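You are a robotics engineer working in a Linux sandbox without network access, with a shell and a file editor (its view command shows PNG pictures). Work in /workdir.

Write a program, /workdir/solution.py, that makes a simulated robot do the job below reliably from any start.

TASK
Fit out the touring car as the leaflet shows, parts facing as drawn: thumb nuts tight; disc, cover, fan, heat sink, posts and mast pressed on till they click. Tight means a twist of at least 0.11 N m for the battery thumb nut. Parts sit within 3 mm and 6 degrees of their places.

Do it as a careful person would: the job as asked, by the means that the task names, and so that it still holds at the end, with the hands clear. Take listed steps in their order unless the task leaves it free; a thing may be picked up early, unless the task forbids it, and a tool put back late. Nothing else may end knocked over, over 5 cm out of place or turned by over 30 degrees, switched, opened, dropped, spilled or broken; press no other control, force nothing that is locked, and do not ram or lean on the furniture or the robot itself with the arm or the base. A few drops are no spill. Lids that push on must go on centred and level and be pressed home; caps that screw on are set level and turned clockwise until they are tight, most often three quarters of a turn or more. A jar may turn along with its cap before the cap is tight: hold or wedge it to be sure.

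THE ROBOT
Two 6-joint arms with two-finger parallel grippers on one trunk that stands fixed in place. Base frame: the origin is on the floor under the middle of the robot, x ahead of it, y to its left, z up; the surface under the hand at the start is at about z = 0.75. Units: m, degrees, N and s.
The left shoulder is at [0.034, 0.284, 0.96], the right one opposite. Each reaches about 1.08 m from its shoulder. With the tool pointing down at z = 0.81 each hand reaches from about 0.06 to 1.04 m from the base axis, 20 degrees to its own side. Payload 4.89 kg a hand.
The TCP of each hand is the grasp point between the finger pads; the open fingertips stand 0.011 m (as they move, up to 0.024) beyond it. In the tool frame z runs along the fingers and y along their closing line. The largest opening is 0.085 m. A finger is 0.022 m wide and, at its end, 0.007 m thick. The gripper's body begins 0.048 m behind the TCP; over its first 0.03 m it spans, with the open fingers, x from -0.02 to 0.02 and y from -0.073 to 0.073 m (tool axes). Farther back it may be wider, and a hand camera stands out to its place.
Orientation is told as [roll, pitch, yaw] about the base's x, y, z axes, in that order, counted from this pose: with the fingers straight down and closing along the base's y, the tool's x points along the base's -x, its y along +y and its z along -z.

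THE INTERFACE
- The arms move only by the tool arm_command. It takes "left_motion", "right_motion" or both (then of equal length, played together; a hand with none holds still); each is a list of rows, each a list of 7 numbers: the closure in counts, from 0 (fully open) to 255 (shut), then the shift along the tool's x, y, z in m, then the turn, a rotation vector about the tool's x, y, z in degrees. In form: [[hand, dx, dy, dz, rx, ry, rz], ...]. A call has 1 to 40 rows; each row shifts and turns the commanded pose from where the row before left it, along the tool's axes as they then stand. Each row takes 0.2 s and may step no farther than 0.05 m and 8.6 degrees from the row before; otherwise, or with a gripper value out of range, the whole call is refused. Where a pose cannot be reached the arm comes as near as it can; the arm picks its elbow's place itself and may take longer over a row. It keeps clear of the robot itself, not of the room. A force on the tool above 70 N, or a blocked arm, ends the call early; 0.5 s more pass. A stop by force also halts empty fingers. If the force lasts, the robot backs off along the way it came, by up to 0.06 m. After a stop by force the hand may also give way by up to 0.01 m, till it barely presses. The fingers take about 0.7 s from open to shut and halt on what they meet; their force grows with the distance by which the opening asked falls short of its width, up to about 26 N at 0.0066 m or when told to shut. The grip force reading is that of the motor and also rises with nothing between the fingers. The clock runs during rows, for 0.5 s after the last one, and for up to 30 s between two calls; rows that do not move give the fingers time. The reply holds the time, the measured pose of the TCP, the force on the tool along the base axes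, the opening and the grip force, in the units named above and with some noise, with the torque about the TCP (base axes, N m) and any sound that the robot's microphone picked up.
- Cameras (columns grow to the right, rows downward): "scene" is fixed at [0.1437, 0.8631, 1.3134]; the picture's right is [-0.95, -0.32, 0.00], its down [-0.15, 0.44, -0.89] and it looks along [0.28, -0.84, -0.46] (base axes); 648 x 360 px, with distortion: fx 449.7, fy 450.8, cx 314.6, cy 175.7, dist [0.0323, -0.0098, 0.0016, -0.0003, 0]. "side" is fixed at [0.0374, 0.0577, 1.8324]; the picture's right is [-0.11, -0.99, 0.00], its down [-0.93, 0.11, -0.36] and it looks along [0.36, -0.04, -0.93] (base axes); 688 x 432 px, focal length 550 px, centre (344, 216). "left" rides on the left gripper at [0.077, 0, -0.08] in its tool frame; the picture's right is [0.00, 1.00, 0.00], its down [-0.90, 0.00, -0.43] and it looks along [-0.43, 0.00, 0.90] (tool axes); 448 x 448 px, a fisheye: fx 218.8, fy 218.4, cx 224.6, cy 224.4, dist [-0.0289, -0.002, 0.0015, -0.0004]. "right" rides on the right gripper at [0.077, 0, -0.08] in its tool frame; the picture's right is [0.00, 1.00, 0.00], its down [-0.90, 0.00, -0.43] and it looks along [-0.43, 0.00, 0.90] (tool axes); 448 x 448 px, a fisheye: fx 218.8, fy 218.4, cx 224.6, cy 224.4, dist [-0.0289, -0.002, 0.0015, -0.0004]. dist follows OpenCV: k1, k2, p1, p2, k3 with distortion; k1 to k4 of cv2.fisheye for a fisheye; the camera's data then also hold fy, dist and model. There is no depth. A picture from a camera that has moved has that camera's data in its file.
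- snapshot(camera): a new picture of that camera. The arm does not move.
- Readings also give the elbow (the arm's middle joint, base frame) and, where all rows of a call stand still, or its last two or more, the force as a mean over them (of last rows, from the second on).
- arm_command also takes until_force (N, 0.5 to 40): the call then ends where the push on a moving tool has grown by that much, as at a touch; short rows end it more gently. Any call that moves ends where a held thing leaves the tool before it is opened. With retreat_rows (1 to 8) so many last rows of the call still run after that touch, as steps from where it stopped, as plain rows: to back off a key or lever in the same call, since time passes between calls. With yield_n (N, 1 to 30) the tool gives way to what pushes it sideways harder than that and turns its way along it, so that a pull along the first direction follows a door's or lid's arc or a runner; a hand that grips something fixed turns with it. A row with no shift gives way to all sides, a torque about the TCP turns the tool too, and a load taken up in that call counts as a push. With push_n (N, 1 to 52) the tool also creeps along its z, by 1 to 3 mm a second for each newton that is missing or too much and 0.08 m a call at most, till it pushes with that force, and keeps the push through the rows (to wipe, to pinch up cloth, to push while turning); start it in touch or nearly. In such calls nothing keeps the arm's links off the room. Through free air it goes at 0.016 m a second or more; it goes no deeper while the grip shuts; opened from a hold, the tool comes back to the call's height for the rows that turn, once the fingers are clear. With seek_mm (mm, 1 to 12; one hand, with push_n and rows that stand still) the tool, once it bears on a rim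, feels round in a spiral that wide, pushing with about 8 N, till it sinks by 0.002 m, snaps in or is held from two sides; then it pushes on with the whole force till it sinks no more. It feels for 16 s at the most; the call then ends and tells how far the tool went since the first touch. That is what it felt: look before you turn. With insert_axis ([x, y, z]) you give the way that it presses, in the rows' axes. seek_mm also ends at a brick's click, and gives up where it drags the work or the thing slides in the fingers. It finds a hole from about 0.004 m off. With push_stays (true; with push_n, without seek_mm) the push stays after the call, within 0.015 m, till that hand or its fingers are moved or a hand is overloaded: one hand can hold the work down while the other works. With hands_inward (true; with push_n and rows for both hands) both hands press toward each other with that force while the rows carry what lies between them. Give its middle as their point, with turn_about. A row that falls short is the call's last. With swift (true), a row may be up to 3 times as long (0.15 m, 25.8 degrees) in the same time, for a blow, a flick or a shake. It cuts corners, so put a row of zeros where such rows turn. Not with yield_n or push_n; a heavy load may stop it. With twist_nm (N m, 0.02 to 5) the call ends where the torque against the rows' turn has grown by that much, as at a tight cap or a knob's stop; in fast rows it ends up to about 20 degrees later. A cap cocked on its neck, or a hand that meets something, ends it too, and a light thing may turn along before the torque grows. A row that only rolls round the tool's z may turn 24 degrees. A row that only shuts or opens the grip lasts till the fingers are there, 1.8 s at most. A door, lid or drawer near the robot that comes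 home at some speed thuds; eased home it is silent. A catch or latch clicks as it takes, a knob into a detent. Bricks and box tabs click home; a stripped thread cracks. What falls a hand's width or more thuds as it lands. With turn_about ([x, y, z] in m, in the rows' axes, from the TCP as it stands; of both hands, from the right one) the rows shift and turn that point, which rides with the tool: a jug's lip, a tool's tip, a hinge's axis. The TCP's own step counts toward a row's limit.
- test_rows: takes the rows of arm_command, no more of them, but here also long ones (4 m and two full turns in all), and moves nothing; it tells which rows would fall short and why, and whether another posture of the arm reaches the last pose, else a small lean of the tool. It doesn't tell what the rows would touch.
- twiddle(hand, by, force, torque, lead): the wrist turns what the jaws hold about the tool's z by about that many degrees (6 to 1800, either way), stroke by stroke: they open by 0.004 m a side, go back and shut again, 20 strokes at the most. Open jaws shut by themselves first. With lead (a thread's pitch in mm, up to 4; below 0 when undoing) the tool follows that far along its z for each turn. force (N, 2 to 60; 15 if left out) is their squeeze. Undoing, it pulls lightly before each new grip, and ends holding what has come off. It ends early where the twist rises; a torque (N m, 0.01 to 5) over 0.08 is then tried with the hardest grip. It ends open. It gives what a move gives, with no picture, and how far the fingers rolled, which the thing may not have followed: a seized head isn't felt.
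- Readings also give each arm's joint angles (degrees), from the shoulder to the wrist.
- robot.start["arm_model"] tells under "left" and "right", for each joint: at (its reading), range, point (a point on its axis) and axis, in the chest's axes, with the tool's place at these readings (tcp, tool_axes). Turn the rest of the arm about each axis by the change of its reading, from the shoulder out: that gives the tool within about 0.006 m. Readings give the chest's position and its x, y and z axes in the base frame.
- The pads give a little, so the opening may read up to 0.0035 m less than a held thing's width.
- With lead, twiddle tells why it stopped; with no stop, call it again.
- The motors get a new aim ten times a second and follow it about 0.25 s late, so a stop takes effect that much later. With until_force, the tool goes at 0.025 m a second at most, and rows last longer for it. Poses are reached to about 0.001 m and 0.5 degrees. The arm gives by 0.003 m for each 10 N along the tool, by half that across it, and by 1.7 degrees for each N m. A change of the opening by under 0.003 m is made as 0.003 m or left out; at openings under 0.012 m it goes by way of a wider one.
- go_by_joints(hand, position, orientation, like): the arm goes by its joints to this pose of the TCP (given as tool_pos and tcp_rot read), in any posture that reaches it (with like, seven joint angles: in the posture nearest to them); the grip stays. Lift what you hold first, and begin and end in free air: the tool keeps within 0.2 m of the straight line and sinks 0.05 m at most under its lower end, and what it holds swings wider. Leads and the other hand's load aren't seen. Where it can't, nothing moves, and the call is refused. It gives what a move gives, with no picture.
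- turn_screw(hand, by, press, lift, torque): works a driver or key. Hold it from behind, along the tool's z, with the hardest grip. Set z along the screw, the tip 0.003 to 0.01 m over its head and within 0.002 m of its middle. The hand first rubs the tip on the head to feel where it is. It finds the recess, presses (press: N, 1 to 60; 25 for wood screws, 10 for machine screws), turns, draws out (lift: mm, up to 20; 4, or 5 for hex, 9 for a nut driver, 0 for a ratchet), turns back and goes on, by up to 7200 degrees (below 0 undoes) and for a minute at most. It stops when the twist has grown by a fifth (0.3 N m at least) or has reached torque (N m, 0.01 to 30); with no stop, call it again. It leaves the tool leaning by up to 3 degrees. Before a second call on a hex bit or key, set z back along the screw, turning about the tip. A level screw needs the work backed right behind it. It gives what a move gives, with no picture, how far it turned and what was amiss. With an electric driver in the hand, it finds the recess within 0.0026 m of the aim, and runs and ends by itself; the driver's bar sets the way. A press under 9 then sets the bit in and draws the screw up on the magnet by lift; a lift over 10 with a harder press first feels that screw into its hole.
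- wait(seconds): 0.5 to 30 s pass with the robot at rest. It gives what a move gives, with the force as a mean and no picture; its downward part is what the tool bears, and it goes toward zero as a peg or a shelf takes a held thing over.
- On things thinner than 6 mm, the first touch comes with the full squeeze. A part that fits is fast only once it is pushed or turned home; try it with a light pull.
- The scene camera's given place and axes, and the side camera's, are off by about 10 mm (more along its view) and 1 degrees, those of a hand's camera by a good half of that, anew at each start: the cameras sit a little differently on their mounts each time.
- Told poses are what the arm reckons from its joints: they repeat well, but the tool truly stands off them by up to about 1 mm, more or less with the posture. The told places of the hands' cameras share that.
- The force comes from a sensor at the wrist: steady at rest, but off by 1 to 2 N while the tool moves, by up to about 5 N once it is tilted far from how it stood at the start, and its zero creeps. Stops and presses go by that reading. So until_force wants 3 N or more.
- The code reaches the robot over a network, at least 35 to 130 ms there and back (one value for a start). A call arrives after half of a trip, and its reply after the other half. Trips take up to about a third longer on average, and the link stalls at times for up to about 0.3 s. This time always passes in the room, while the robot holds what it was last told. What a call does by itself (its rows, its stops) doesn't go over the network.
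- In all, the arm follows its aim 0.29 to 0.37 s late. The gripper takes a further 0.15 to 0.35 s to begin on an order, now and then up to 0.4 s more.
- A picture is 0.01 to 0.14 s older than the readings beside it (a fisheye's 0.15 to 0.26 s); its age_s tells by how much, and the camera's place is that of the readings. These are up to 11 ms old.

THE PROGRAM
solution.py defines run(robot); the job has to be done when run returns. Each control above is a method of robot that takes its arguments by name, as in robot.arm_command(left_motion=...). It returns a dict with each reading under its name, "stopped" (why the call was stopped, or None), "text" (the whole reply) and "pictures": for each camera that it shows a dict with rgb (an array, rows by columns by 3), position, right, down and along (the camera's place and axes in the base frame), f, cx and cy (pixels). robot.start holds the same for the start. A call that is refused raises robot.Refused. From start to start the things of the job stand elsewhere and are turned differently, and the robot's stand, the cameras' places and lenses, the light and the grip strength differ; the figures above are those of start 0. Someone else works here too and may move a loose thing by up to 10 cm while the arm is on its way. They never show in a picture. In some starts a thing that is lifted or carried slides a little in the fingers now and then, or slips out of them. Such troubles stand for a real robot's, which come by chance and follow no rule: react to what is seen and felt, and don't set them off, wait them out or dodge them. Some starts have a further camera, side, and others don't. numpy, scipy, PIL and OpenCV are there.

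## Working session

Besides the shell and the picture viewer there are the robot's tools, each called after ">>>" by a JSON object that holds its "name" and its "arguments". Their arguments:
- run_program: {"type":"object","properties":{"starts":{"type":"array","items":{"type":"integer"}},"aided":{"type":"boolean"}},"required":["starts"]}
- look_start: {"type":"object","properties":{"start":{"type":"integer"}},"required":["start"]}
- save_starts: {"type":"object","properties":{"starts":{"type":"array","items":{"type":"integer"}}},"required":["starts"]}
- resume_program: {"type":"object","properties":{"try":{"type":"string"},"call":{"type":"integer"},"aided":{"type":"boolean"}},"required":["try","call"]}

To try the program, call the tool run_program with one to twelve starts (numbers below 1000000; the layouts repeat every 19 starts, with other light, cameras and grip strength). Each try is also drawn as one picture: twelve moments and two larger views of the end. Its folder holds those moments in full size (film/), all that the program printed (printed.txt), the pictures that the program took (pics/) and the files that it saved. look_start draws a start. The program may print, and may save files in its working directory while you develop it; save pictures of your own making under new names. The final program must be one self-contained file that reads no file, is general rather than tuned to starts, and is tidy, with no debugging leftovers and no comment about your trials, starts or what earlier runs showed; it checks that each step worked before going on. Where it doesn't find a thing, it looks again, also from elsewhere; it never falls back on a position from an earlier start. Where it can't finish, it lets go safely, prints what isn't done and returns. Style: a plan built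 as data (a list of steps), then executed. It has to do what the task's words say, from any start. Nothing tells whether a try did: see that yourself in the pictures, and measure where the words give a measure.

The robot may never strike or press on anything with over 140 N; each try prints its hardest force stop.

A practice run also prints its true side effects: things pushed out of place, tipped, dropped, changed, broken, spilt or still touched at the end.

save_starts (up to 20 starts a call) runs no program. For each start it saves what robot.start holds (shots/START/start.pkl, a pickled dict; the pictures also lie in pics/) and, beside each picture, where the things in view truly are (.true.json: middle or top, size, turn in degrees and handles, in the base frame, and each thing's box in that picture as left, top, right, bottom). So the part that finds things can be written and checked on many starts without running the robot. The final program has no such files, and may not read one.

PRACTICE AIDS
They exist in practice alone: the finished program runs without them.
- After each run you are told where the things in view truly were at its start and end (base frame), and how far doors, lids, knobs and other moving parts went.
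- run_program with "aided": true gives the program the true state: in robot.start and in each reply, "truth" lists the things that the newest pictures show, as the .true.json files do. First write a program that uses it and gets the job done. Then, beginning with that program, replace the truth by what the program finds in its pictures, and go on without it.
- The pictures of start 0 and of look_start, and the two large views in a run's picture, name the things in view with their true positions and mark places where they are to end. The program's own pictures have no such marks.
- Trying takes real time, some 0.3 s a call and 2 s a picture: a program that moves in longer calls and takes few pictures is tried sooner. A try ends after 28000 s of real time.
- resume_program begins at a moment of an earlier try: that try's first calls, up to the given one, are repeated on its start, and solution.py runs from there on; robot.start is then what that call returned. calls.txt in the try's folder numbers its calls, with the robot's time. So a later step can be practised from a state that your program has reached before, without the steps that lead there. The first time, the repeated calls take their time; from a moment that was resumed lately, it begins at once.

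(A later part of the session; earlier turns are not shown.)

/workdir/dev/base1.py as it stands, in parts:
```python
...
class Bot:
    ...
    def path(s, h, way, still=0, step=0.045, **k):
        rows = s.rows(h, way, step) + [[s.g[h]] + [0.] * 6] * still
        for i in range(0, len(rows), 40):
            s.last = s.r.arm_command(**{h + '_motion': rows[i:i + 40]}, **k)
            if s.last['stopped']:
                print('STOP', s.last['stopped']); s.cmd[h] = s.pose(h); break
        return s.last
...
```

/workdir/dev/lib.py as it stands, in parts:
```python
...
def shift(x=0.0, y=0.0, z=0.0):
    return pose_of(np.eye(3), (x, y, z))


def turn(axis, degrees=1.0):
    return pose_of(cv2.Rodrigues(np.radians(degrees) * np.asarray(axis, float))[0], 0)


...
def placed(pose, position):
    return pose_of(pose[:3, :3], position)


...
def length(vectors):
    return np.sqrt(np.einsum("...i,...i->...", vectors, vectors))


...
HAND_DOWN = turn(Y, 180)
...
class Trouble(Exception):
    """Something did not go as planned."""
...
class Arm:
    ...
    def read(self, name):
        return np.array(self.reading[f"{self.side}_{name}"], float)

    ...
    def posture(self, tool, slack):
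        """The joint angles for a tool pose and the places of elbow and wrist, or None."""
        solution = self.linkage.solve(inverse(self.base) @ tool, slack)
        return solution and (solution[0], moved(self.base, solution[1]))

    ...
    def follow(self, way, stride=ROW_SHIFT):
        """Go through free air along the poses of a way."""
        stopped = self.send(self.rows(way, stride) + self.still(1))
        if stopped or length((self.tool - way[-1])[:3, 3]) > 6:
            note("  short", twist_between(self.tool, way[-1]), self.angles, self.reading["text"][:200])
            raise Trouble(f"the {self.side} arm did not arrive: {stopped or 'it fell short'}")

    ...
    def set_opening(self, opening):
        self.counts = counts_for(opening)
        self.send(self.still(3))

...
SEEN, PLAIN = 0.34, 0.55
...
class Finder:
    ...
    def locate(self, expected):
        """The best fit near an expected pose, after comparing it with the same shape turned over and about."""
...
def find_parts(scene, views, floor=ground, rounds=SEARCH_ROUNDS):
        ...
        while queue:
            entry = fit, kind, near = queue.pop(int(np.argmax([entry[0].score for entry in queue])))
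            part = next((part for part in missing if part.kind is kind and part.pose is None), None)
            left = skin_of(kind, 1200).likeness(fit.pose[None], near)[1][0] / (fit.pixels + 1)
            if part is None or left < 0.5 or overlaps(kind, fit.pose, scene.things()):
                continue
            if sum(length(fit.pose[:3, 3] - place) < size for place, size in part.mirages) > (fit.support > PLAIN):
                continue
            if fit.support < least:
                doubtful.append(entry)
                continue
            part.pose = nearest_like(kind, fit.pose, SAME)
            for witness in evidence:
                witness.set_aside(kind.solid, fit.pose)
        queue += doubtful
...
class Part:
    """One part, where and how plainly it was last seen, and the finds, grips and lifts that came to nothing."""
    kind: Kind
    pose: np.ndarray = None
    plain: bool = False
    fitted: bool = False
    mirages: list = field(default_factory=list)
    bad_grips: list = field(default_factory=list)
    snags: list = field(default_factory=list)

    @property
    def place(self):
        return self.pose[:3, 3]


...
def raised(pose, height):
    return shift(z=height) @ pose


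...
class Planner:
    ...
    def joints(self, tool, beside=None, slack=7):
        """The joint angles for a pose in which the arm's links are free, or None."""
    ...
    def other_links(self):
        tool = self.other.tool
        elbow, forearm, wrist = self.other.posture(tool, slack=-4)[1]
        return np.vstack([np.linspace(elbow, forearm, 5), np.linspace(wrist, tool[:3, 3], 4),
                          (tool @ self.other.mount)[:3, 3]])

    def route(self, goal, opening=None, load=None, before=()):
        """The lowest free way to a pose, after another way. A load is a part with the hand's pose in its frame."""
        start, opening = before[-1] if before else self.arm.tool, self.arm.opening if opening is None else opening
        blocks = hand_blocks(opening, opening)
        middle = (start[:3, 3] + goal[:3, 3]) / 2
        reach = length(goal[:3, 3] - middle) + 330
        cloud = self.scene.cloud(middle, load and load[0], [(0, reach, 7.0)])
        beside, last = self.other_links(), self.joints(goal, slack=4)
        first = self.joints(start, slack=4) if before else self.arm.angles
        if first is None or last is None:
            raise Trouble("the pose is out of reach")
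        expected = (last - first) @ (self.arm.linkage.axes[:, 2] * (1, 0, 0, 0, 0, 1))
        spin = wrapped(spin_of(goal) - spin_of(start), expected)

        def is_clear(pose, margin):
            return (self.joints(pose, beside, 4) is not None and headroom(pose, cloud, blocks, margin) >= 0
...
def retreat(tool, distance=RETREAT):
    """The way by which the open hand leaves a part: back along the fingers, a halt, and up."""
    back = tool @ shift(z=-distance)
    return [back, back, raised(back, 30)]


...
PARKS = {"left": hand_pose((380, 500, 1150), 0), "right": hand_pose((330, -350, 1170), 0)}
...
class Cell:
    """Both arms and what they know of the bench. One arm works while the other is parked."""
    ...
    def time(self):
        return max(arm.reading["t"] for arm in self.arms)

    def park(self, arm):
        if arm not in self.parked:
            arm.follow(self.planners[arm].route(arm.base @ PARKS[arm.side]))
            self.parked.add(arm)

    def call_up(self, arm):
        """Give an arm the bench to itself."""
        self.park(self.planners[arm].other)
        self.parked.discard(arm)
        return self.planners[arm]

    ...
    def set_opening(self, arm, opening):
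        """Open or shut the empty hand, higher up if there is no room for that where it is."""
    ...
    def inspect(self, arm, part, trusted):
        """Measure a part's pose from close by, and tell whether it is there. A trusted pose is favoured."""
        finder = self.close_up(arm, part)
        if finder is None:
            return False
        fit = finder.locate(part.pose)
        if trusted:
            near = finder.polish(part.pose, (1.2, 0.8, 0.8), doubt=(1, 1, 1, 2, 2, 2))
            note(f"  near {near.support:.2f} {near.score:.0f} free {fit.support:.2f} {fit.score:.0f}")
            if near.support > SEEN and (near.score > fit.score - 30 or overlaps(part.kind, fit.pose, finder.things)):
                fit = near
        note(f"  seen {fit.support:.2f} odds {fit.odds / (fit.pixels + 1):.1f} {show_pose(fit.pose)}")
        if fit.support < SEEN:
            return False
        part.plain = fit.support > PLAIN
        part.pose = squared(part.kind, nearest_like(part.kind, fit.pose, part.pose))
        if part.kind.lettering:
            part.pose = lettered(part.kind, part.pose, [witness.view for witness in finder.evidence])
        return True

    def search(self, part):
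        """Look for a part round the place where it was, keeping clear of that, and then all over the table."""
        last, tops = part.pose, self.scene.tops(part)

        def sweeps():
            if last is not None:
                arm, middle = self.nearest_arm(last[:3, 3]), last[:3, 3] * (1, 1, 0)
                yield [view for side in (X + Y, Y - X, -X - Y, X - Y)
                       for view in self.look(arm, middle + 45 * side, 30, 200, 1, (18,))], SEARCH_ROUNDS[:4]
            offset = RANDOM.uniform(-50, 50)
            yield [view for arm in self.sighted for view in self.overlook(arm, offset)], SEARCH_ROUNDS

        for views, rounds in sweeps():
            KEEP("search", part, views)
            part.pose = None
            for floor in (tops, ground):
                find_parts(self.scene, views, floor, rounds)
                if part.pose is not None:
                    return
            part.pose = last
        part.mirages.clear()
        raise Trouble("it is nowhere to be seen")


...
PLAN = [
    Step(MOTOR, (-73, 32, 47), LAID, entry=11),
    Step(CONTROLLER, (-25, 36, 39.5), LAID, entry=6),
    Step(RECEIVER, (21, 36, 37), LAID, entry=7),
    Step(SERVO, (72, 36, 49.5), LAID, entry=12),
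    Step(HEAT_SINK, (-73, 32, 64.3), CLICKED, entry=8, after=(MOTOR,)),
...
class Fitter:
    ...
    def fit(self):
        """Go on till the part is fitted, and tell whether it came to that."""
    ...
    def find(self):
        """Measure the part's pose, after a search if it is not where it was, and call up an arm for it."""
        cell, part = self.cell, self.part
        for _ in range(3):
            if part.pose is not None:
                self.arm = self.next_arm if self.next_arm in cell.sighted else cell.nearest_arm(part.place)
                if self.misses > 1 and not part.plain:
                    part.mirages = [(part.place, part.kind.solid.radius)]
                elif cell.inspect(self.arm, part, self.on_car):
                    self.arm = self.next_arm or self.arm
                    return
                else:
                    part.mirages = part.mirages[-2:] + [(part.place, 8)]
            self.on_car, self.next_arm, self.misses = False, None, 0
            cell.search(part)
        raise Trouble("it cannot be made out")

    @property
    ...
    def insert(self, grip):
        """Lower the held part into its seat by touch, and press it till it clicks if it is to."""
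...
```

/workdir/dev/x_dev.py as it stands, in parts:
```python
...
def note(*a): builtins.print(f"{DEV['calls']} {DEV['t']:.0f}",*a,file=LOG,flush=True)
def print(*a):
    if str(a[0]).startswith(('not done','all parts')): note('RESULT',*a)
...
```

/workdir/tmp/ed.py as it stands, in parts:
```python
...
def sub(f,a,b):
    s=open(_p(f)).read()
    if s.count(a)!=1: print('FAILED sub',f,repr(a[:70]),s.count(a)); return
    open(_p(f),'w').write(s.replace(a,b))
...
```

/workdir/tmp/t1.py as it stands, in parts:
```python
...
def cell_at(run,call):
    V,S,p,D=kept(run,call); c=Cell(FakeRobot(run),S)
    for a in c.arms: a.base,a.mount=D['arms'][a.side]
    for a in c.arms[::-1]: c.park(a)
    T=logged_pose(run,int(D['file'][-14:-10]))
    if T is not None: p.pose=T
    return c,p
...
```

View /workdir/tmp/o1.png

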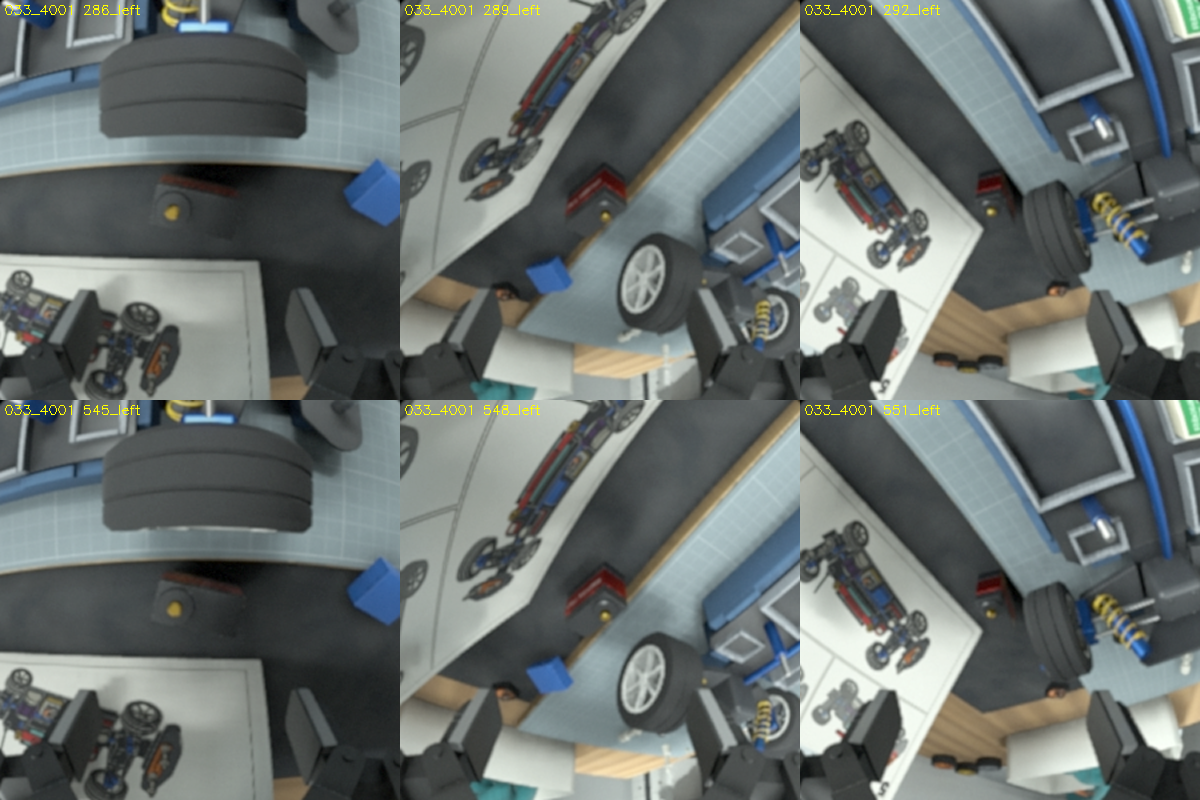

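View /workdir/tmp/o.png

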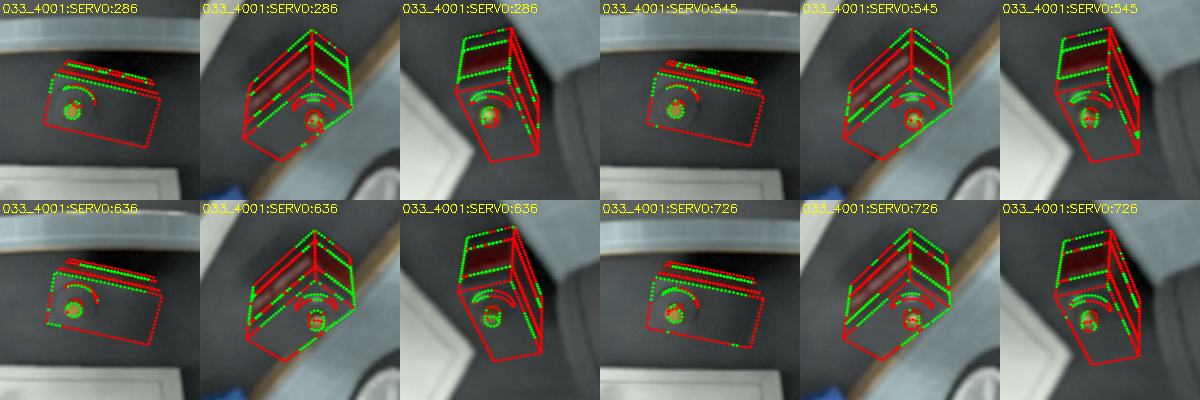

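```bash
cd /workdir; cat > tmp/seen.py <<'E'
import glob,re
rows=[]
for f in sorted(glob.glob('runs/0[12][0-9]_start*/log.txt')+glob.glob('runs/03*_start*/log.txt')):
    if int(f.split('/')[1][:3])<22: continue
    cur=None
    for l in open(f):
        m=re.search(r'seen ([\d.]+) odds (-?[\d.]+) (.*)',l)
        t=l.split(None,2)
        if m:
            if float(m[1])<0.47: rows.append((float(m[1]),float(m[2]),f.split('/')[1],cur,t[0],m[3][:50]))
        else:
            s=re.sub(r'^\S+\s+\S+\s','',l.rstrip())
            if s and not s.startswith(' ') and len(s)<22: cur=s
for r in sorted(rows): print(*r)
E
python3 tmp/seen.py; head -5 runs/027_start1011/log.txt; cat src/30_vision.py
```

```text
0.0 -2.1 022_start44 heat sink 279 [-264.8 -133.     7.6] [64. 37. 46.]
0.0 -2.1 027_start1021 heat sink 324 [-492.2  109.7    6.1] [-84.  40. -14.]
0.0 -2.0 025_start198 thumb nut 657 [-130.2   78.7   14.3] [ 92.  25. 117.]
0.0 -1.9 025_start193 disc 462 [263.9 -76.5  11.8] [-151.  -57.   -2.]
0.0 -1.7 022_start48 left_jo 587 [-324.4  214.1   -1.5] [-138.  -15.   66.]
0.0 -1.6 022_start55 post 1322 [376.8 -28.6  26.7] [ 51.  41. -64.]
0.0 -1.5 022_start42 disc 395 [ 189.8 -102.3    3.6] [-91.  -1.  -3.]
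0.0 -0.3 027_start1019 fan 469 [-15.6 215.5  -3.8] [67. -2.  3.]
0.0 -0.3 027_start1019 speed controller 231 [182.  -36.4  17.7] [-42.   0. -99.]
0.0 -0.2 025_start200 left_joi 1045 [-138.   -44.9   45. ] [  78.   66. -148.]
0.0 -0.1 025_start205 left_j 293 [70.8 35.2 34. ] [-1.  8. -0.]
0.0 -0.1 031_start198 foam bumper 171 [122.  124.2   9.4] [ 0. -0. -6.]
0.0 0.0 022_start52 left_ 1115 [127.6  82.8  20.4] [148. -50.  46.]
0.0 0.0 025_start191 disc 468 [178.9   6.1  12.4] [ 45. -69.  -7.]
0.0 0.0 027_start1009 post 1034 [ -21.5 -207.5    4. ] [-152.   29.   10.]
0.0 0.0 027_start1009 post 1125 [  25.1 -202.2   -8.3] [102.  73. -84.]
0.0 0.0 027_start1022 cover 386 [411.4  -8.1  34.6] [ 118.  -52. -141.]
0.09 1.6 027_start1019 fan 490 [-7.9 81.4 23.6] [-131.    1.  -10.]
0.14 0.2 028_start190 foam bumper 629 [238.9  15.5  51.1] [  19.  -40. -154.]
0.24 0.4 031_start198 foam bumper 192 [-30.4  69.    8.5] [ -0.   4. -90.]
0.27 0.8 028_start190 foam bumper 550 [271.3   0.6  14.2] [ -1. -34.  -5.]
0.3 1.1 028_start1009 foam bumper 144 [220.6   3.5  17.3] [ 178.  -33. -170.]
0.33 0.9 022_start53 speed controller 182 [25.6 99.1 15. ] [   4.  -16. -160.]
0.36 0.2 030_start193 foam bumper 142 [231.  215.8   4.7] [ 76. -85.  10.]
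0.36 1.6 025_start208 lef 1063 [-149.9  -27.6  100.1] [   1.   -0. -105.]
0.37 0.7 027_start1017 servo 326 [ 222.  -147.8    5. ] [ -0.  -1. -88.]
0.41 0.5 025_start193 servo 294 [  90.6 -148.8    4.6] [  -2.    1. -176.]
0.41 0.8 025_start195 fan 348 [343.5  11.    8.4] [-169.    2.   28.]
0.42 0.8 025_start208 servo 237 [ -71.2 -140.6   -6.9] [-95.  -1. 155.]
0.42 0.9 027_start1016 servo 312 [ 294.8 -152.     5.2] [  1.   0. 133.]
0.42 1.2 025_start205 left_j 417 [ 86.1 -13.4  44.8] [102.  -2.   8.]
0.42 1.2 026_start205 servo 532 [ 85.9 -13.2  44.9] [101.  -2.   6.]
0.42 1.4 022_start48 left_jo 608 [-176.9   12.     9.9] [-179.   64.  178.]
0.42 1.7 025_start205 post 1640 [310.2  32.   23.9] [ 0. -1. 41.]
0.42 2.0 025_start205 transponder 946 [-240.5  144.1    6.5] [ 4. -1. -0.]
0.43 0.9 022_start48 servo 303 [ 221.7 -148.6    5. ] [ -2.  -1. -89.]
0.43 1.1 022_start75 servo 253 [ -41.7 -143.    -6.7] [-93.   0. 155.]
0.43 1.2 025_start205 left_j 520 [ 86.1 -13.4  44.7] [102.  -2.   7.]
0.43 2.1 025_start205 transponder 1126 [-240.2  144.4    5.8] [ 1. -1. -0.]
0.43 2.8 025_start191 heat sink 338 [-403.3  -64.9    0.2] [  4. -27. -33.]
0.44 1.2 022_start52 post 1089 [265.  123.1  22. ] [ -1.   0. -13.]
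0.44 1.7 027_start1024 servo 257 [ 332.7 -134.7   -6.4] [96. -0. 88.]
0.44 1.9 025_start205 transponder 1066 [-239.2  143.9    6.4] [4. 3. 1.]
0.44 2.0 025_start205 transponder 1954 [-239.7  144.1    6.5] [3. 4. 0.]
0.44 2.1 025_start205 transponder 766 [-240.1  144.5    6. ] [ 2. -4.  1.]
0.44 2.1 027_start1009 post 1001 [ 18.3 163.1  23.3] [ -1.  -1. 140.]
0.44 2.4 022_start52 transponder 665 [-414.9   14.1   -9.8] [ 0. -2. 20.]
0.45 0.2 027_start1017 speed controller 222 [ 109.3 -134.9   -4. ] [-1.  6. 26.]
0.45 0.6 022_start73 foam bumper 462 [ 125.7 -190.3   21.8] [-175.  -86.  -94.]
0.45 0.7 025_start208 servo 373 [71.7 36.2 50.8] [-0.  1.  1.]
0.45 0.8 025_start208 speed controller 187 [-24.6  37.1  39.7] [ 1.  1. -1.]
0.45 1.0 025_start205 left_j 326 [ 85.3 -13.5  43.7] [102.   0.   6.]
0.45 1.1 025_start205 servo 1791 [ 85.2 -14.   44.6] [100.  -2.   6.]
0.45 1.1 027_start1025 servo 228 [ -71.4 -141.    -6.7] [-92.  -1. 154.]
0.45 1.7 022_start55 servo 404 [ 332.6 -134.4   -6.7] [95.  0. 88.]
0.45 2.1 025_start205 transponder 826 [-238.1  144.1    5.9] [ -1.   3. 179.]
0.45 2.5 022_start47 transponder 536 [-176.3  245.5   -9.9] [  0.  -2. -16.]
0.45 2.5 025_start208 servo 267 [302.6 -17.5   8.8] [ -92.   -1. -120.]
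0.46 0.5 022_start73 foam bumper 475 [ 103.7 -187.2   17.8] [-30. -64. 124.]
0.46 0.6 027_start1016 servo 341 [73.  36.5 50.1] [ 0. -0. -0.]
0.46 0.9 025_start190 servo 264 [ 218.  -146.3    5.1] [ 0.  0. 58.]
0.46 0.9 025_start205 left_j 429 [ 85.4 -13.7  44. ] [101.  -1.   6.]
0.46 1.1 022_start75 servo 231 [ -71.3 -140.9   -6.6] [-92.  -1. 155.]
0.46 1.1 025_start205 servo 1688 [ 85.  -14.   44.5] [100.  -2.   6.]
0.46 1.2 025_start205 left_j 314 [ 85.7 -13.6  43.8] [103.  -2.   6.]
0.46 1.7 025_start197 post 1089 [310.2  33.8  24.1] [ -0.  -0. 159.]
0.46 1.7 025_start208 servo 342 [300.1 -20.9  21.6] [-0.  1. -1.]
0.46 2.2 025_start205 transponder 1006 [-240.3  143.9    6. ] [ 0. -4.  1.]
0.46 2.2 025_start205 transponder 886 [-239.   144.     5.7] [ 1. -1. -1.]
0.46 2.3 022_start55 servo 433 [260.5 -56.2   9.7] [89. -1. 90.]
56 60 left agreement 0.68 glare [np.float64(0.016965282206632654), np.float64(0.019989636479591837)]
103 119 right agreement 0.71 glare [np.float64(0.016965282206632654), np.float64(0.019989636479591837)]
103 119 missing []
103 119 motor
112 158   seen 0.63 odds 1.7 [-245.2  193.4   18.4] [  -1.   -2. -155.]
# ---------------------------------------------------------------------------------------------
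# Pictures and edge fitting
# ---------------------------------------------------------------------------------------------

CAMERA_MOUNT = pose_of([[0, -0.9026, -0.4305], [1, 0, 0], [0, -0.4305, 0.9026]], (76.9, 0, -78.8))
FIELD_OF_VIEW = 0.985


def hidden(eye, points, screens):
    """Which points lie behind one of the screens, given as solids with their poses."""
    rays, depths = unit(points - eye), length(points - eye)
    behind = np.zeros(len(points), bool)
    for solid, pose in screens:
        behind |= solid.cast(moved(inverse(pose), eye), rays @ pose[:3, :3])[0] < depths - 1
    return behind


class View:
    """A picture from a hand's fisheye camera, with the pose and opening of that hand."""

    def __init__(self, picture, arm):
        axes = np.stack([picture["right"], picture["down"], picture["along"]], 1)
        rotation = Rotation.from_matrix(axes @ CAMERA_MOUNT[:3, :3].T).as_matrix()
        self.arm, self.told = arm, pose_of(rotation, 1000 * arm.read("tool_pos"))
        self.opening = round(arm.opening, 1)
        self.rgb = np.ascontiguousarray(picture["rgb"])
        self.focal = np.array([picture["f"], picture["fy"]])
        self.centre = np.array([picture["cx"], picture["cy"]])
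        self.bend = np.asarray(picture["dist"], float)

    @property
    def tool(self):
        return self.arm.base @ self.told

    @property
    def camera(self):
        return self.tool @ self.arm.mount

    @property
    def hand(self):
        return hand_solid(self.opening), self.tool

    @property
    def eye(self):
        return self.camera[:3, 3]

    def stretch(self, angle):
        square, k = angle * angle, self.bend.tolist()
        return 1 + square * (k[0] + square * (k[1] + square * (k[2] + square * k[3])))

    def project(self, points):
        x, y, z = np.moveaxis(moved(inverse(self.camera).astype(np.result_type(points, np.float32)), points), -1, 0)
        radius = np.sqrt(x * x + y * y) + 1e-6
        angle = np.minimum(np.arctan2(radius, z), 1.5)
        scale, (fx, fy), (cx, cy) = angle * self.stretch(angle) / radius, self.focal.tolist(), self.centre.tolist()
        return np.stack([cx + fx * x * scale, cy + fy * y * scale], -1)

    def rays(self, pixels):
        flat = (pixels - self.centre) / self.focal
        angle = radius = length(flat) + 1e-9
        for _ in range(4):
            angle = radius / self.stretch(angle)
        return np.c_[flat * (np.sin(angle) / radius)[:, None], np.cos(angle)] @ self.camera[:3, :3].T

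    def slopes(self, points):
        """How far each point's pixel moves for a millimetre along x, y and z: (..., 3, 2)."""
        points = points[..., None, :]
        return (self.project(points + 0.1 * np.eye(3)) - self.project(points - 0.1 * np.eye(3))) / 0.2

    def covers(self, pixels, margin=0.0):
        return length((pixels - self.centre) / self.focal) < FIELD_OF_VIEW - margin

    def sample(self, pixels, image=None):
        flat = pixels.astype(np.float32).reshape(len(pixels), -1, 2)
        image = self.rgb.astype(np.float32) if image is None else image
        values = cv2.remap(image, flat, None, cv2.INTER_LINEAR, borderMode=cv2.BORDER_REPLICATE)
        return values.reshape(pixels.shape[:-1] + image.shape[2:])


class Contour:
    """The edges of a solid that a view should show, and the picture's contrast across them."""

    STEP = 0.5

    def __init__(self, view, solid, pose, screens=(), reach=5.0):
        eye, rows = moved(inverse(pose), view.eye), solid.edges
        sight = unit(rows[:, :3] - eye)
        first, second = (sight * rows[:, 6:9]).sum(1) < 0, (sight * rows[:, 9:]).sum(1) < 0
        sharp = (rows[:, 6:9] * rows[:, 9:]).sum(1) < 0.8
        drawn = (first != second) | (sharp & first)
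        drawn &= view.covers(view.project(moved(pose, rows[:, :3])), 0.03)
        rows, sight = rows[drawn], sight[drawn]

        depth = length(rows[:, :3] - eye)
        across = np.cross(sight, rows[:, 3:6])
        probes = [solid.cast(eye, unit(sight + sign * 0.002 * unit(across))) for sign in (1, -1)]
        (left, left_prism, left_normal), (right, right_prism, right_normal) = probes
        paints = [np.where(np.isfinite(left), solid.paints[left_prism], ""),
                  np.where(np.isfinite(right), solid.paints[right_prism], "")]
        plain = paints[0] == paints[1]
        flush = plain & ((left_normal * right_normal).sum(1) > 0.8)
        keep = (np.abs(np.minimum(left, right) - depth) < 1 + 0.012 * depth) & ~flush
        keep &= length(across) > 0.3
        keep[keep] = ~hidden(view.eye, moved(pose, rows[keep, :3]), screens)

        self.view, self.local, self.plain = view, rows[keep, :3], plain[keep]
        self.paints = paints[0][keep], paints[1][keep]
        self.points = moved(pose, self.local)
        self.pixels, slopes = view.project(self.points), view.slopes(self.points)
        along = np.einsum("nk,nkj->nj", rows[keep, 3:6] @ pose[:3, :3].T, slopes)
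        self.share = np.minimum(length(along) * solid.step / 3, 1) * np.where(self.plain, 0.4, 1)
        self.along = unit(along)
        self.normal = self.along[:, ::-1] * (1, -1)
        self.pull = np.einsum("nkj,nj->nk", slopes, self.normal)
        self.find_steps(reach)

    def find_steps(self, reach):
        """Look along each edge's normal for steps in colour: their offsets and strengths."""
        offsets = np.arange(-reach - 2 * self.STEP, reach + 2.1 * self.STEP, self.STEP)
        if not len(self.pixels):
            self.offsets = self.strengths = np.zeros((0, len(offsets) - 4))
            return
        lines = self.pixels[:, None] + offsets[:, None] * self.normal[:, None]
        colours = self.view.sample(lines[:, None] + np.array([-1.2, 0, 1.2])[:, None, None]
                                   * self.along[:, None, None]).mean(1)
        contrast = length(colours[:, 2:] - colours[:, :-2])
        before, peak, after = contrast[:, :-2], contrast[:, 1:-1], contrast[:, 2:]
        bend = np.minimum(before + after - 2 * peak, -1e-6)
        self.offsets = offsets[2:-2] + self.STEP * np.clip((before - after) / (2 * bend), -0.5, 0.5)
        relative = peak / (6 + 0.06 * colours[:, 2:-2].mean(2))
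        self.strengths = np.where((peak >= before) & (peak > after), relative ** 2 / (1 + relative ** 2), 0)
        self.strengths *= np.sqrt(peak / (peak.max(1, keepdims=True) + 1e-6))

    def match(self, travel, spread_px):
        """The offset of the likeliest step from each edge once that has travelled, and its weight."""
        misses = self.offsets - travel[:, None]
        weights = self.strengths * np.exp(-0.5 * np.square(misses / spread_px))
        rows, best = np.arange(len(misses)), weights.argmax(1)
        return misses[rows, best], weights[rows, best] * self.share

    def support(self):
        """How much of the contour lies on steps in the picture, and how much there is of it."""
        return self.match(np.zeros(len(self.pixels)), 0.8)[1].sum(), self.share.sum()


def solve_steps(contours, jacobians, stiffness, pull, spreads):
    """The change of some unknowns that lays contours on the steps, against a linear prior."""
    change = np.zeros(len(stiffness))
    for spread_px in spreads:
        matrix, vector = stiffness.copy(), pull - stiffness @ change
        for contour, jacobian in zip(contours, jacobians):
            misses, weights = contour.match(jacobian @ change, spread_px)
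            weighted = jacobian.T * weights / (0.4 + 0.3 * spread_px) ** 2
            matrix += weighted @ jacobian
            vector += weighted @ misses
        change = change + np.linalg.solve(matrix + 1e-3 * np.eye(len(change)), vector)
    return change, matrix


def twist_jacobian(contour, frame):
    """Pixels across each edge for a shift (mm) along and a turn (degrees) about a frame's axes."""
    pull, arms = contour.pull @ frame[:3, :3], moved(inverse(frame), contour.points)
    return np.c_[pull, np.radians(np.cross(arms, pull))]


def twisted(pose, twist):
    return pose @ shift(*twist[:3]) @ turn(twist[3:])


def twist_between(a, b):
    relative = inverse(a) @ b
    return np.r_[relative[:3, 3], rotation_vector(relative)]


def refine(solid, pose, views, screens, spreads=(3.0, 1.5, 0.8), doubt=(10,) * 3 + (30,) * 3, axes=None):
    """Fit a pose to the edges in the views; doubt bounds its change along the axes of a frame."""
    axes = placed(pose if axes is None else axes, pose[:3, 3])
    stiffness, frame, held = np.diag(1 / np.square(doubt)), axes, inverse(axes) @ pose
    for spread_px in spreads:
        contours = [Contour(view, solid, frame @ held, screens(view), 2 * spread_px + 1) for view in views]
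        change, _ = solve_steps(contours, [twist_jacobian(c, frame) for c in contours], stiffness,
                                stiffness @ twist_between(frame, axes), spread_px * np.array([1, 0.8, 0.7, 0.7]))
        frame = twisted(frame, change)
    return frame @ held
```

```bash
cd /workdir; cat > tmp/stuck2.py <<'E'
from fake import *
import lib; lib.note=lambda *a:None
sys.path.insert(0,'tmp'); from t1 import cell_at, seat_of
c,p=cell_at('025_190',915); arm=c.arms[0]; pl=c.planners[arm]; beside=pl.other_links()
print(arm.linkage.ranges, arm.shoulder, beside.round())
st=PLAN[-2]
for lean in (30,45,60):
  for head in range(0,360,30):
    for flip in (0,180):
        tool=placed(turn(Z,head)@turn(Y,lean)@HAND_DOWN@turn(Z,flip),np.array(st.place)+8*Z)@shift(z=-18)
        away=retreat(tool)[-1]
        if pl.joints(tool) is None: continue
        try: pl.route(arm.base@PARKS['left'],20,None,[away]); continue
        except Trouble as t: r=str(t)
        P=arm.posture(away,-4)
        print(lean,head,flip,r,[pl.joints(away,b,s) is not None for b in (None,beside) for s in (0,4,7)], P and P[0].round(), P and P[1].round().tolist())
E
./py tmp/stuck2.py; tail -40 runs/033_start4009/printed.txt | uniq -c; tail -12 runs/033_start4009/calls.txt | cut -c1-200; ls runs/033_start4009
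```

```text
[[-170.  170.]
 [ -95.  112.]
 [   2.  164.]
 [ -66.  273.]
 [-170.  170.]
 [-175.  175.]] [395.8  482.34 194.95] [[-381.  708.  548.]
 [-404.  616.  573.]
 [-428.  524.  597.]
 [-451.  432.  621.]
 [-474.  340.  646.]
 [-375.  212.  646.]
 [-375.  212.  565.]
 [-375.  212.  484.]
 [-375.  212.  404.]
 [-375.  291.  499.]]
45 150 0 there is no free way [True, True, True, False, False, False] [ 54.  49.  55.  82. 130. -57.] [[132.0, 301.0, 475.0], [-177.0, 80.0, 378.0], [-326.0, 130.0, 340.0]]
45 150 180 there is no free way [True, True, True, False, False, False] [ 54.  49.  55.  82. 130. 123.] [[132.0, 301.0, 475.0], [-177.0, 80.0, 378.0], [-326.0, 130.0, 340.0]]
45 180 0 the pose is out of reach [True, False, False, True, False, False] [ 50.  70.  11.  43. 117. -31.] [[85.0, 231.0, 339.0], [-211.0, -18.0, 401.0], [-354.0, 28.0, 340.0]]
45 180 180 the pose is out of reach [True, False, False, True, False, False] [ 50.  70.  11.  44. 117. 149.] [[85.0, 231.0, 340.0], [-211.0, -18.0, 401.0], [-354.0, 28.0, 340.0]]
60 150 0 there is no free way [True, True, True, True, True, True] [ 57.  57.  45.  63. 140. -44.] [[91.0, 295.0, 425.0], [-232.0, 88.0, 343.0], [-366.0, 153.0, 281.0]]
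60 150 180 there is no free way [True, True, True, True, True, True] [ 57.  57.  45.  63. 140. 136.] [[91.0, 295.0, 425.0], [-232.0, 88.0, 343.0], [-366.0, 153.0, 281.0]]
      1 seated: the motor at x = -73, y = 32 mm on the car
      1 seated: the speed controller at x = -25, y = 36 mm on the car
      1 seated: the receiver at x = 21, y = 36 mm on the car
      1 seated: the servo at x = 72, y = 36 mm on the car
      1 clicked on: the heat sink at x = -73, y = 32 mm on the car
      1 clicked on: the fan at x = -25, y = 36 mm on the car
      1 clicked on: the cover at x = 21, y = 36 mm on the car
      1 clicked on: the disc at x = 81.8, y = 36 mm on the car
      2 foam bumper: the fingers met something on their way to it
      1 seated: the foam bumper at x = 191.6, y = 0 mm on the car
      1 seated: the transponder at x = 85, y = -36 mm on the car
      1 seated: the battery at x = 0, y = -33 mm on the car
      1 seated: the bumper plate at x = 184, y = 0 mm on the car
      1 seated: the strap at x = 0, y = -33 mm on the car
      1 tight: the thumb nut at x = 60, y = -33 mm on the car
      1 tight: the thumb nut at x = -60, y = -33 mm on the car
      1 clicked on: the mast at x = -87, y = -49 mm on the car
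      1 clicked on: the post at x = 184, y = 30 mm on the car
      1 clicked on: the post at x = 184, y = -30 mm on the car
      1 clicked on: the post at x = -150, y = 28 mm on the car
     14 post: there is no free way
      1 not done: the post at x = -150, y = -28 mm on the car
964 1833.0 s arm_command
965 1850.5 s arm_command
966 1866.5 s arm_command
967 1882.8 s arm_command
968 1900.5 s arm_command
969 1918.0 s arm_command
970 1934.5 s arm_command
971 1950.6 s arm_command
972 1967.0 s arm_command
973 1984.1 s arm_command
974 1999.9 s arm_command
975 2016.7 s arm_command
calls.txt
film
film.png
off.pkl
pics
printed.txt
solution.py
```

```bash
cd /workdir; cat dev/x_dev.py; cat tmp/cfg.py; cat build.py; cat tmp/ed.py; nproc; free -g
```

```text
import pickle, time, traceback, os, glob, re, fcntl, builtins
KINDS = (MOTOR, CONTROLLER, RECEIVER, SERVO, HEAT_SINK, FAN, COVER, DISC, FOAM, TRANSPONDER, BATTERY, PLATE, STRAP, MAST, NUT, POST)
np.set_printoptions(suppress=True,linewidth=170,precision=1)
def show_pose(T): return f'{T[:3,3]} {Rotation.from_matrix(T[:3,:3]).as_euler("xyz",degrees=True).round()}'
LOG=open('log.txt','w'); DEV=dict(calls=0,t=0,keep=0,cell=None,skip=0,step=0,cpu=time.process_time(),truth=None)
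CFG=dict(cap=3100,hand=1); exec(open('/workdir/tmp/cfg.py').read(),CFG)
os.makedirs('keep',exist_ok=True)
def note(*a): builtins.print(f"{DEV['calls']} {DEV['t']:.0f}",*a,file=LOG,flush=True)
def print(*a):
    if str(a[0]).startswith(('not done','all parts')): note('RESULT',*a)
import ctypes
def trim(): ctypes.CDLL('libc.so.6').malloc_trim(0)
class Halt(BaseException): pass
def DEBUG(arm,arguments):
    r=arm.reading; DEV['t']=r['t']
    o={k:v for k,v in arguments.items() if 'motion' not in k and k not in('insert_axis','hand')}
    if r['stopped'] or r.get('heard') or 'push_n' in o or o.get('until_force')==1:
        s=str(r['stopped'] or '')
        s=re.sub(r"stopped in row \d+ \(\w+ hand\): ","",s).replace('; the commanded pose is now the measured one','')
        s=re.sub(r"the force on the tool changed by as much as was asked.*","TOUCH",s)
        note(f"      > {' '.join(f'{k}={v}' for k,v in o.items())} z={arm.tool[2,3]:.1f} F={arm.read('contact_force').round()} w={arm.opening:.1f} {s[:140]} {r.get('heard') or ''}")
    if os.path.exists('/workdir/tmp/stop') or r['t']>CFG['cap']: raise Halt()
class Counting:
    def __init__(s,robot): s._r=robot; s.start=robot.start; s.Refused=robot.Refused
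    def __getattr__(s,n):
        f=getattr(s._r,n)
        def g(**k):
            DEV['calls']+=1; r=f(**k)
            if n=='snapshot': DEV['truth']=r.get('truth')
            if n=='test_rows' and 'fall short' in r['text']: note('      test:',r['text'][-150:-50])
            return r
        return g
def pack(views): return [{**{k:x for k,x in v.__dict__.items() if k in('told','opening','focal','centre','bend')},'png':cv2.imencode('.png',v.rgb)[1],'side':v.arm.side} for v in views]
def state(c): return dict(arms={a.side:(a.base,a.mount) for a in c.arms},leaflet=c.scene.leaflet,parts=[(KINDS.index(p.kind),p.pose) for p in c.scene.parts],sighted=[a.side for a in c.sighted],parked=[a.side for a in c.parked],counts={a.side:a.counts for a in c.arms},readings={a.side:{k:v for k,v in a.reading.items() if k.startswith(a.side)} for a in c.arms})
def KEEP(tag,part,views,**more):
    c=DEV['cell']; DEV['keep']+=1
    pickle.dump(dict(state(c),views=pack(views),truth=DEV['truth'],kind=part and KINDS.index(part.kind),pose=part and part.pose,index=c.scene.parts.index(part) if part in c.scene.parts else None,**more),open(f"keep/{DEV['calls']:04d}_{tag}.pkl",'wb'))
def KEEP_HAND(f,grip,tag):
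    if CFG['hand']:
        v=f.arm.picture(); KEEP('hand'+tag,Part(f.part.kind,f.arm.tool@inverse(grip.hold)),[v],hold=grip.hold,width=grip.width)
_find_parts=find_parts
def find_parts(scene,views,*a):
    if not a: KEEP('survey',None,views)
    with open('/tmp/find.lock%d'%(os.getpid()%3),'w') as f:
        fcntl.flock(f,fcntl.LOCK_EX); _find_parts(scene,views,*a); trim()
_bearings=Cell.get_bearings
def get_bearings(c):
    DEV['cell']=c; st=c.robot.start
    if st['t']>0:
        for f in sorted(glob.glob('/workdir/runs/*/keep/step*.pkl'),reverse=True):
            D=pickle.load(open(f,'rb'))
            if abs(D['t']-st['t'])<1.5 and all(np.abs(np.subtract(D['readings'][s][s+'_tool_pos'],st[s+'_tool_pos'])).max()<0.002 for s in('left','right')): break
        else: note('no checkpoint'); raise Halt()
        note('resumed',f); P=pickle.load(open(os.path.dirname(f)+'/pal.pkl','rb'))
        for a in c.arms:
            a.base,a.mount=D['arms'][a.side]; a.counts=D['counts'][a.side]
            if P[a.side]: a.palette=Palette.__new__(Palette); a.palette.__dict__.update(P[a.side])
        c.sighted=[a for a in c.arms if a.side in D['sighted']]; c.parked={a for a in c.arms if a.side in D['parked']}
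        c.scene.leaflet=D['leaflet']; DEV['skip']=CFG.get('skip',D['step']); DEV['calls']=D['calls']
        for p,(k,T) in zip(c.scene.parts,D['parts']): p.pose=T
    else:
        DEV['skip']=CFG.get('skip',0)
        try: _bearings(c)
        except Exception: note('EXCEPTION',traceback.format_exc()[-900:]); raise
    pickle.dump({a.side:a.palette and a.palette.__dict__ for a in c.arms},open('keep/pal.pkl','wb'))
Cell.get_bearings=get_bearings
_fit=Fitter.fit
def fit(self):
    i=PLAN.index(self.step)
    if i<DEV['skip']: return True
    if i>CFG.get('last',99): raise Halt()
    pickle.dump(dict(state(self.cell),step=i,t=DEV['t'] or self.cell.robot.start['t'],calls=DEV['calls']),open(f"keep/step{i:02d}.pkl",'wb'))
    trim(); ok=_fit(self)
    if not ok: note('  GAVE UP')
    return ok
Fitter.fit=fit
_run=run
def run(robot):
    pickle.dump({k:v for k,v in robot.start.items()},open('keep/start.pkl','wb'))
    try: _run(Counting(robot))
    except Halt: note('halted')
    except Exception: note('EXCEPTION',traceback.format_exc()[-1200:])
cap=3500; hand=0
import glob,sys,re
src=''.join(open(f).read() for f in sorted(glob.glob('/workdir/src/*.py'))).rstrip()+'\n'
open('/workdir/dev/lib.py','w').write(src)
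if len(sys.argv)>1:
    if sys.argv[1]=='final': out=re.sub(r'(?m)^ +(note|KEEP|KEEP_HAND|DEBUG)\(.*\n','',src)
    else: out=src+'\n\n'+''.join(open(f).read() for f in sys.argv[1:])
    open('/workdir/solution.py','w').write(out)
import os
def _p(f): return '/workdir/src/'+os.path.basename(f)
def sub(f,a,b):
    s=open(_p(f)).read()
    if s.count(a)!=1: print('FAILED sub',f,repr(a[:70]),s.count(a)); return
    open(_p(f),'w').write(s.replace(a,b))
def cut(f,a,b,new=''):
    s=open(_p(f)).read()
    try: i=s.index(a); j=s.index(b,i) if b else len(s)
    except ValueError: print('FAILED cut',f,repr(a[:70])); return
    open(_p(f),'w').write(s[:i]+new+s[j:])
2
               total        used        free      shared  buff/cache   available
Mem:               3           0           3           0           0           3
Swap:              0           0           0
```

```bash
cd /workdir; PYTHONPATH=tmp python3 - <<'E'
from ed import *
sub('50_planning.py','''    """One part, where and how plainly it was last seen, and the finds, grips and lifts that came to nothing."""
    kind: Kind
    pose: np.ndarray = None
    plain: bool = False
''','''    """One part, where and how plainly it was last seen, and the finds, grips and lifts that came to nothing.

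    A dark part on the dark mat shows few edges, so each vain search allows it to be fainter.
    """
    kind: Kind
    pose: np.ndarray = None
    plain: bool = False
    faintness: float = 0.0
''')
sub('45_search.py','''            if fit.support < least:
                doubtful''','''            if fit.support < least - part.faintness:
                doubtful''')
sub('60_cell.py','''        fit = finder.locate(part.pose)
''','''        fit, least = finder.locate(part.pose), SEEN - part.faintness
''')
sub('60_cell.py','''if near.support > SEEN and (near''','''if near.support > least and (near''')
sub('60_cell.py','''        if fit.support < SEEN:
''','''        if fit.support < least:
''')
sub('60_cell.py','''keeping clear of that, and then all over the table."""''','''keeping clear of that, and then all over the table."""''')
sub('60_cell.py','''                if part.pose is not None:
                    return
            part.pose = last
        part.mirages.clear()
        raise Trouble("it is nowhere to be seen")
''','''                if part.pose is not None:
                    return True
            part.pose = last
        part.mirages.clear()
        return False
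''')
sub('70_skills.py','''            cell.search(part)
        raise Trouble("it cannot be made out")
''','''            if not cell.search(part):
                break
        part.faintness = min(part.faintness + 0.04, 0.12)
        raise Trouble("it cannot be made out")
''')
sub('50_planning.py','''    def route(self, goal, opening=None, load=None, before=()):''','''    def route(self, goal, opening=None, load=None, before=(), wide_berth=True):''')
sub('50_planning.py','''        beside, last = self.other_links(), self.joints(goal, slack=4)''','''        beside, last = self.other_links() if wide_berth else None, self.joints(goal, slack=4)''')
sub('60_cell.py','''        if arm not in self.parked:
            arm.follow(self.planners[arm].route(arm.base @ PARKS[arm.side]))
''','''        """Take an arm out of the way. If need be, it passes the other one as closely as the robot allows."""
        if arm not in self.parked:
            planner, goal = self.planners[arm], arm.base @ PARKS[arm.side]
            try:
                way = planner.route(goal)
            except Trouble:
                way = planner.route(goal, wide_berth=False)
            arm.follow(way)
''')
E
cat > tmp/stuck3.py <<'E'
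from fake import *
import lib,time; lib.note=lambda *a:None
sys.path.insert(0,'tmp'); from t1 import cell_at, seat_of
c,p=cell_at('025_190',915); arm=c.arms[0]; pl=c.planners[arm]; beside=pl.other_links()
for st in PLAN[-2:]:
 for lean in (45,60):
  for head in range(120,211,15):
    for flip in (0,):
        tool=placed(turn(Z,head)@turn(Y,lean)@HAND_DOWN@turn(Z,flip),np.array(st.place)+8*Z)@shift(z=-18)
        away=retreat(tool)[-1]
        if pl.joints(tool) is None or not arm.posture(away,0): continue
        type(arm).tool=property(lambda s,T=away,o=c.arms[1].tool: T if s.side=='left' else o); type(arm).angles=property(lambda s,a=arm.posture(away,0)[0]: a)
        out=[]
        for wide in (True,False):
            t=time.time()
            try:
                w=pl.route(arm.base@PARKS['left'],20,wide_berth=wide)
                d=[length(np.vstack([arm.posture(x,-4)[1],x[:3,3]])[:,None]-beside).min() for x in [away]+w]
                out.append(f'ok {d[0]:.0f} {min(d):.0f}')
            except Trouble as e: out.append(str(e))
            out.append(f'{time.time()-t:.1f}s')
        print(st.place,lean,head,out)
E
./py tmp/stuck3.py
```

```text
(-150, 28, 98.7) 45 120 ['ok 139 139', '0.1s', 'ok 139 139', '0.1s']
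(-150, 28, 98.7) 45 135 ['there is no free way', '0.2s', 'ok 110 110', '0.1s']
(-150, 28, 98.7) 45 150 ['there is no free way', '0.2s', 'ok 115 115', '0.1s']
(-150, 28, 98.7) 45 165 ['ok 149 149', '0.1s', 'ok 149 149', '0.1s']
(-150, 28, 98.7) 45 180 ['ok 196 193', '0.1s', 'ok 196 193', '0.1s']
(-150, 28, 98.7) 60 120 ['ok 162 162', '0.1s', 'ok 162 162', '0.1s']
(-150, 28, 98.7) 60 135 ['ok 133 133', '0.1s', 'ok 133 131', '0.1s']
(-150, 28, 98.7) 60 150 ['there is no free way', '0.2s', 'ok 137 125', '0.1s']
(-150, -28, 98.7) 45 120 ['ok 152 152', '0.1s', 'ok 152 152', '0.1s']
(-150, -28, 98.7) 45 135 ['ok 141 141', '0.1s', 'ok 141 141', '0.1s']
(-150, -28, 98.7) 45 150 ['ok 160 160', '0.1s', 'ok 160 160', '0.1s']
(-150, -28, 98.7) 45 165 ['ok 200 198', '0.1s', 'ok 200 198', '0.1s']
(-150, -28, 98.7) 60 120 ['ok 161 161', '0.1s', 'ok 161 161', '0.1s']
(-150, -28, 98.7) 60 135 ['ok 147 145', '0.1s', 'ok 147 145', '0.1s']
(-150, -28, 98.7) 60 150 ['ok 169 156', '0.1s', 'ok 169 156', '0.1s']
```

```bash
cd /workdir; cat > dev/x_stuck.py <<'E'
_gb=Cell.get_bearings
def gb2(c):
    _gb(c); arm=c.arms[0]
    for lean,head in((45,135),(60,150)):
        pl=c.call_up(arm); c.set_opening(arm,20)
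        tool=placed(turn(Z,head)@turn(Y,lean)@HAND_DOWN@turn(Z,180),np.array(PLAN[-2].place)+8*Z)@shift(z=-18)
        try:
            way=pl.route(raised(tool,20),wide_berth=False); arm.follow(way); arm.follow(retreat(tool),8)
            try: pl.route(arm.base@PARKS['left']); note('route ok')
            except Trouble as t: note('stuck',t)
            c.park(arm); note('parked',lean,head,arm.read('contact_force'))
        except Trouble as t: note('TROUBLE',lean,head,t)
Cell.get_bearings=gb2
E
echo "cap=900; hand=0; skip=3; last=3" > tmp/cfg.py; python3 build.py dev/x_dev.py dev/x_stuck.py
```

```text
(no output)
```

>>> {"name": "run_program", "arguments": {"starts": [4001,4009]}}

```text
start 4001: the program ran to its end; ended at 606 s after 422 calls; force stops 0; side effects: none; picture: runs/034_start4001/film.png
truly, at the start (base frame, m): car servo middle [0.671, 0.2, 0.77], turned 78.0 degrees; car receiver middle [0.321, 0.363, 0.758], turned -20.0 degrees; car speed controller middle [0.662, 0.128, 0.769], turned -91.0 degrees; car motor middle [0.635, -0.36, 0.768], turned 55.0 degrees; race battery middle [0.489, -0.276, 0.778], turned -91.0 degrees; battery strap middle [0.359, -0.199, 0.772], turned -87.0 degrees; foam bumper middle [0.381, 0.24, 0.775], turned 88.0 degrees; bumper plate middle [0.429, 0.082, 0.772], turned -56.0 degrees; lap transponder middle [0.399, -0.297, 0.772], turned -4.0 degrees; servo disc middle [0.424, 0.153, 0.77], turned 55.0 degrees; receiver cover middle [0.661, 0.307, 0.767], turned 69.0 degrees; cooling fan middle [0.688, 0.385, 0.755], turned 137.0 degrees; motor heat sink middle [0.324, -0.077, 0.766], turned 37.0 degrees; battery thumb nut middle [0.468, -0.127, 0.771], turned -115.0 degrees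; battery thumb nut middle [0.31, 0.011, 0.755], turned -88.0 degrees; body shell post middle [0.457, 0.313, 0.773], turned 18.0 degrees
truly, at the end (base frame, m): car servo middle [0.507, 0.147, 0.815], turned -90.0 degrees; car receiver middle [0.321, 0.363, 0.758], turned -20.0 degrees; car speed controller middle [0.662, 0.128, 0.769], turned -91.0 degrees; car motor middle [0.635, -0.36, 0.768], turned 55.0 degrees; race battery middle [0.489, -0.276, 0.778], turned -91.0 degrees; battery strap middle [0.359, -0.199, 0.772], turned -87.0 degrees; foam bumper middle [0.381, 0.24, 0.775], turned 88.0 degrees; bumper plate middle [0.429, 0.082, 0.772], turned -56.0 degrees; lap transponder middle [0.399, -0.297, 0.772], turned -4.0 degrees; servo disc middle [0.424, 0.153, 0.77], turned 55.0 degrees; receiver cover middle [0.661, 0.307, 0.767], turned 69.0 degrees; cooling fan middle [0.688, 0.385, 0.755], turned 137.0 degrees; motor heat sink middle [0.324, -0.077, 0.766], turned 37.0 degrees; battery thumb nut middle [0.468, -0.127, 0.771], turned -115.0 degrees; battery thumb nut middle [0.31, 0.011, 0.755], turned -88.0 degrees; body shell post middle [0.457, 0.313, 0.773], turned 18.0 degrees

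start 4009: the program ran to its end; ended at 244 s after 155 calls; force stops 0; side effects: none; picture: runs/034_start4009/film.png
truly, at the start (base frame, m): car servo middle [0.689, 0.243, 0.77], turned -32.0 degrees; car receiver middle [0.327, 0.227, 0.767], turned -120.0 degrees; car speed controller middle [0.476, 0.236, 0.776], turned 165.0 degrees; car motor middle [0.356, -0.334, 0.784], turned 85.0 degrees; race battery middle [0.307, -0.175, 0.77], turned 81.0 degrees; battery strap middle [0.383, -0.1, 0.772], turned -90.0 degrees; foam bumper middle [0.644, 0.063, 0.775], turned 176.0 degrees; bumper plate middle [0.37, 0.078, 0.772], turned 65.0 degrees; lap transponder middle [0.386, -0.204, 0.772], turned 82.0 degrees; servo disc middle [0.495, 0.366, 0.77], turned -45.0 degrees; receiver cover middle [0.64, 0.322, 0.772], turned 32.0 degrees; cooling fan middle [0.634, 0.21, 0.771], turned 129.0 degrees; motor heat sink middle [0.68, -0.313, 0.758], turned 4.0 degrees; battery thumb nut middle [0.428, -0.17, 0.771], turned -119.0 degrees; battery thumb nut middle [0.558, -0.216, 0.771], turned -80.0 degrees; body shell post middle [0.449, 0.379, 0.773], turned -12.0 degrees
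truly, at the end (base frame, m): car servo middle [0.507, 0.097, 0.815], turned -90.0 degrees; car receiver middle [0.327, 0.227, 0.767], turned -119.0 degrees; car speed controller middle [0.476, 0.236, 0.776], turned 165.0 degrees; car motor middle [0.356, -0.334, 0.784], turned 85.0 degrees; race battery middle [0.307, -0.175, 0.77], turned 81.0 degrees; battery strap middle [0.383, -0.1, 0.772], turned -90.0 degrees; foam bumper middle [0.644, 0.063, 0.775], turned 176.0 degrees; bumper plate middle [0.37, 0.078, 0.772], turned 65.0 degrees; lap transponder middle [0.386, -0.204, 0.772], turned 82.0 degrees; servo disc middle [0.495, 0.366, 0.77], turned -45.0 degrees; receiver cover middle [0.64, 0.322, 0.772], turned 32.0 degrees; cooling fan middle [0.634, 0.21, 0.771], turned 129.0 degrees; motor heat sink middle [0.68, -0.313, 0.758], turned 4.0 degrees; battery thumb nut middle [0.428, -0.17, 0.771], turned -119.0 degrees; battery thumb nut middle [0.558, -0.216, 0.771], turned -80.0 degrees; body shell post middle [0.449, 0.379, 0.773], turned -12.0 degrees
```

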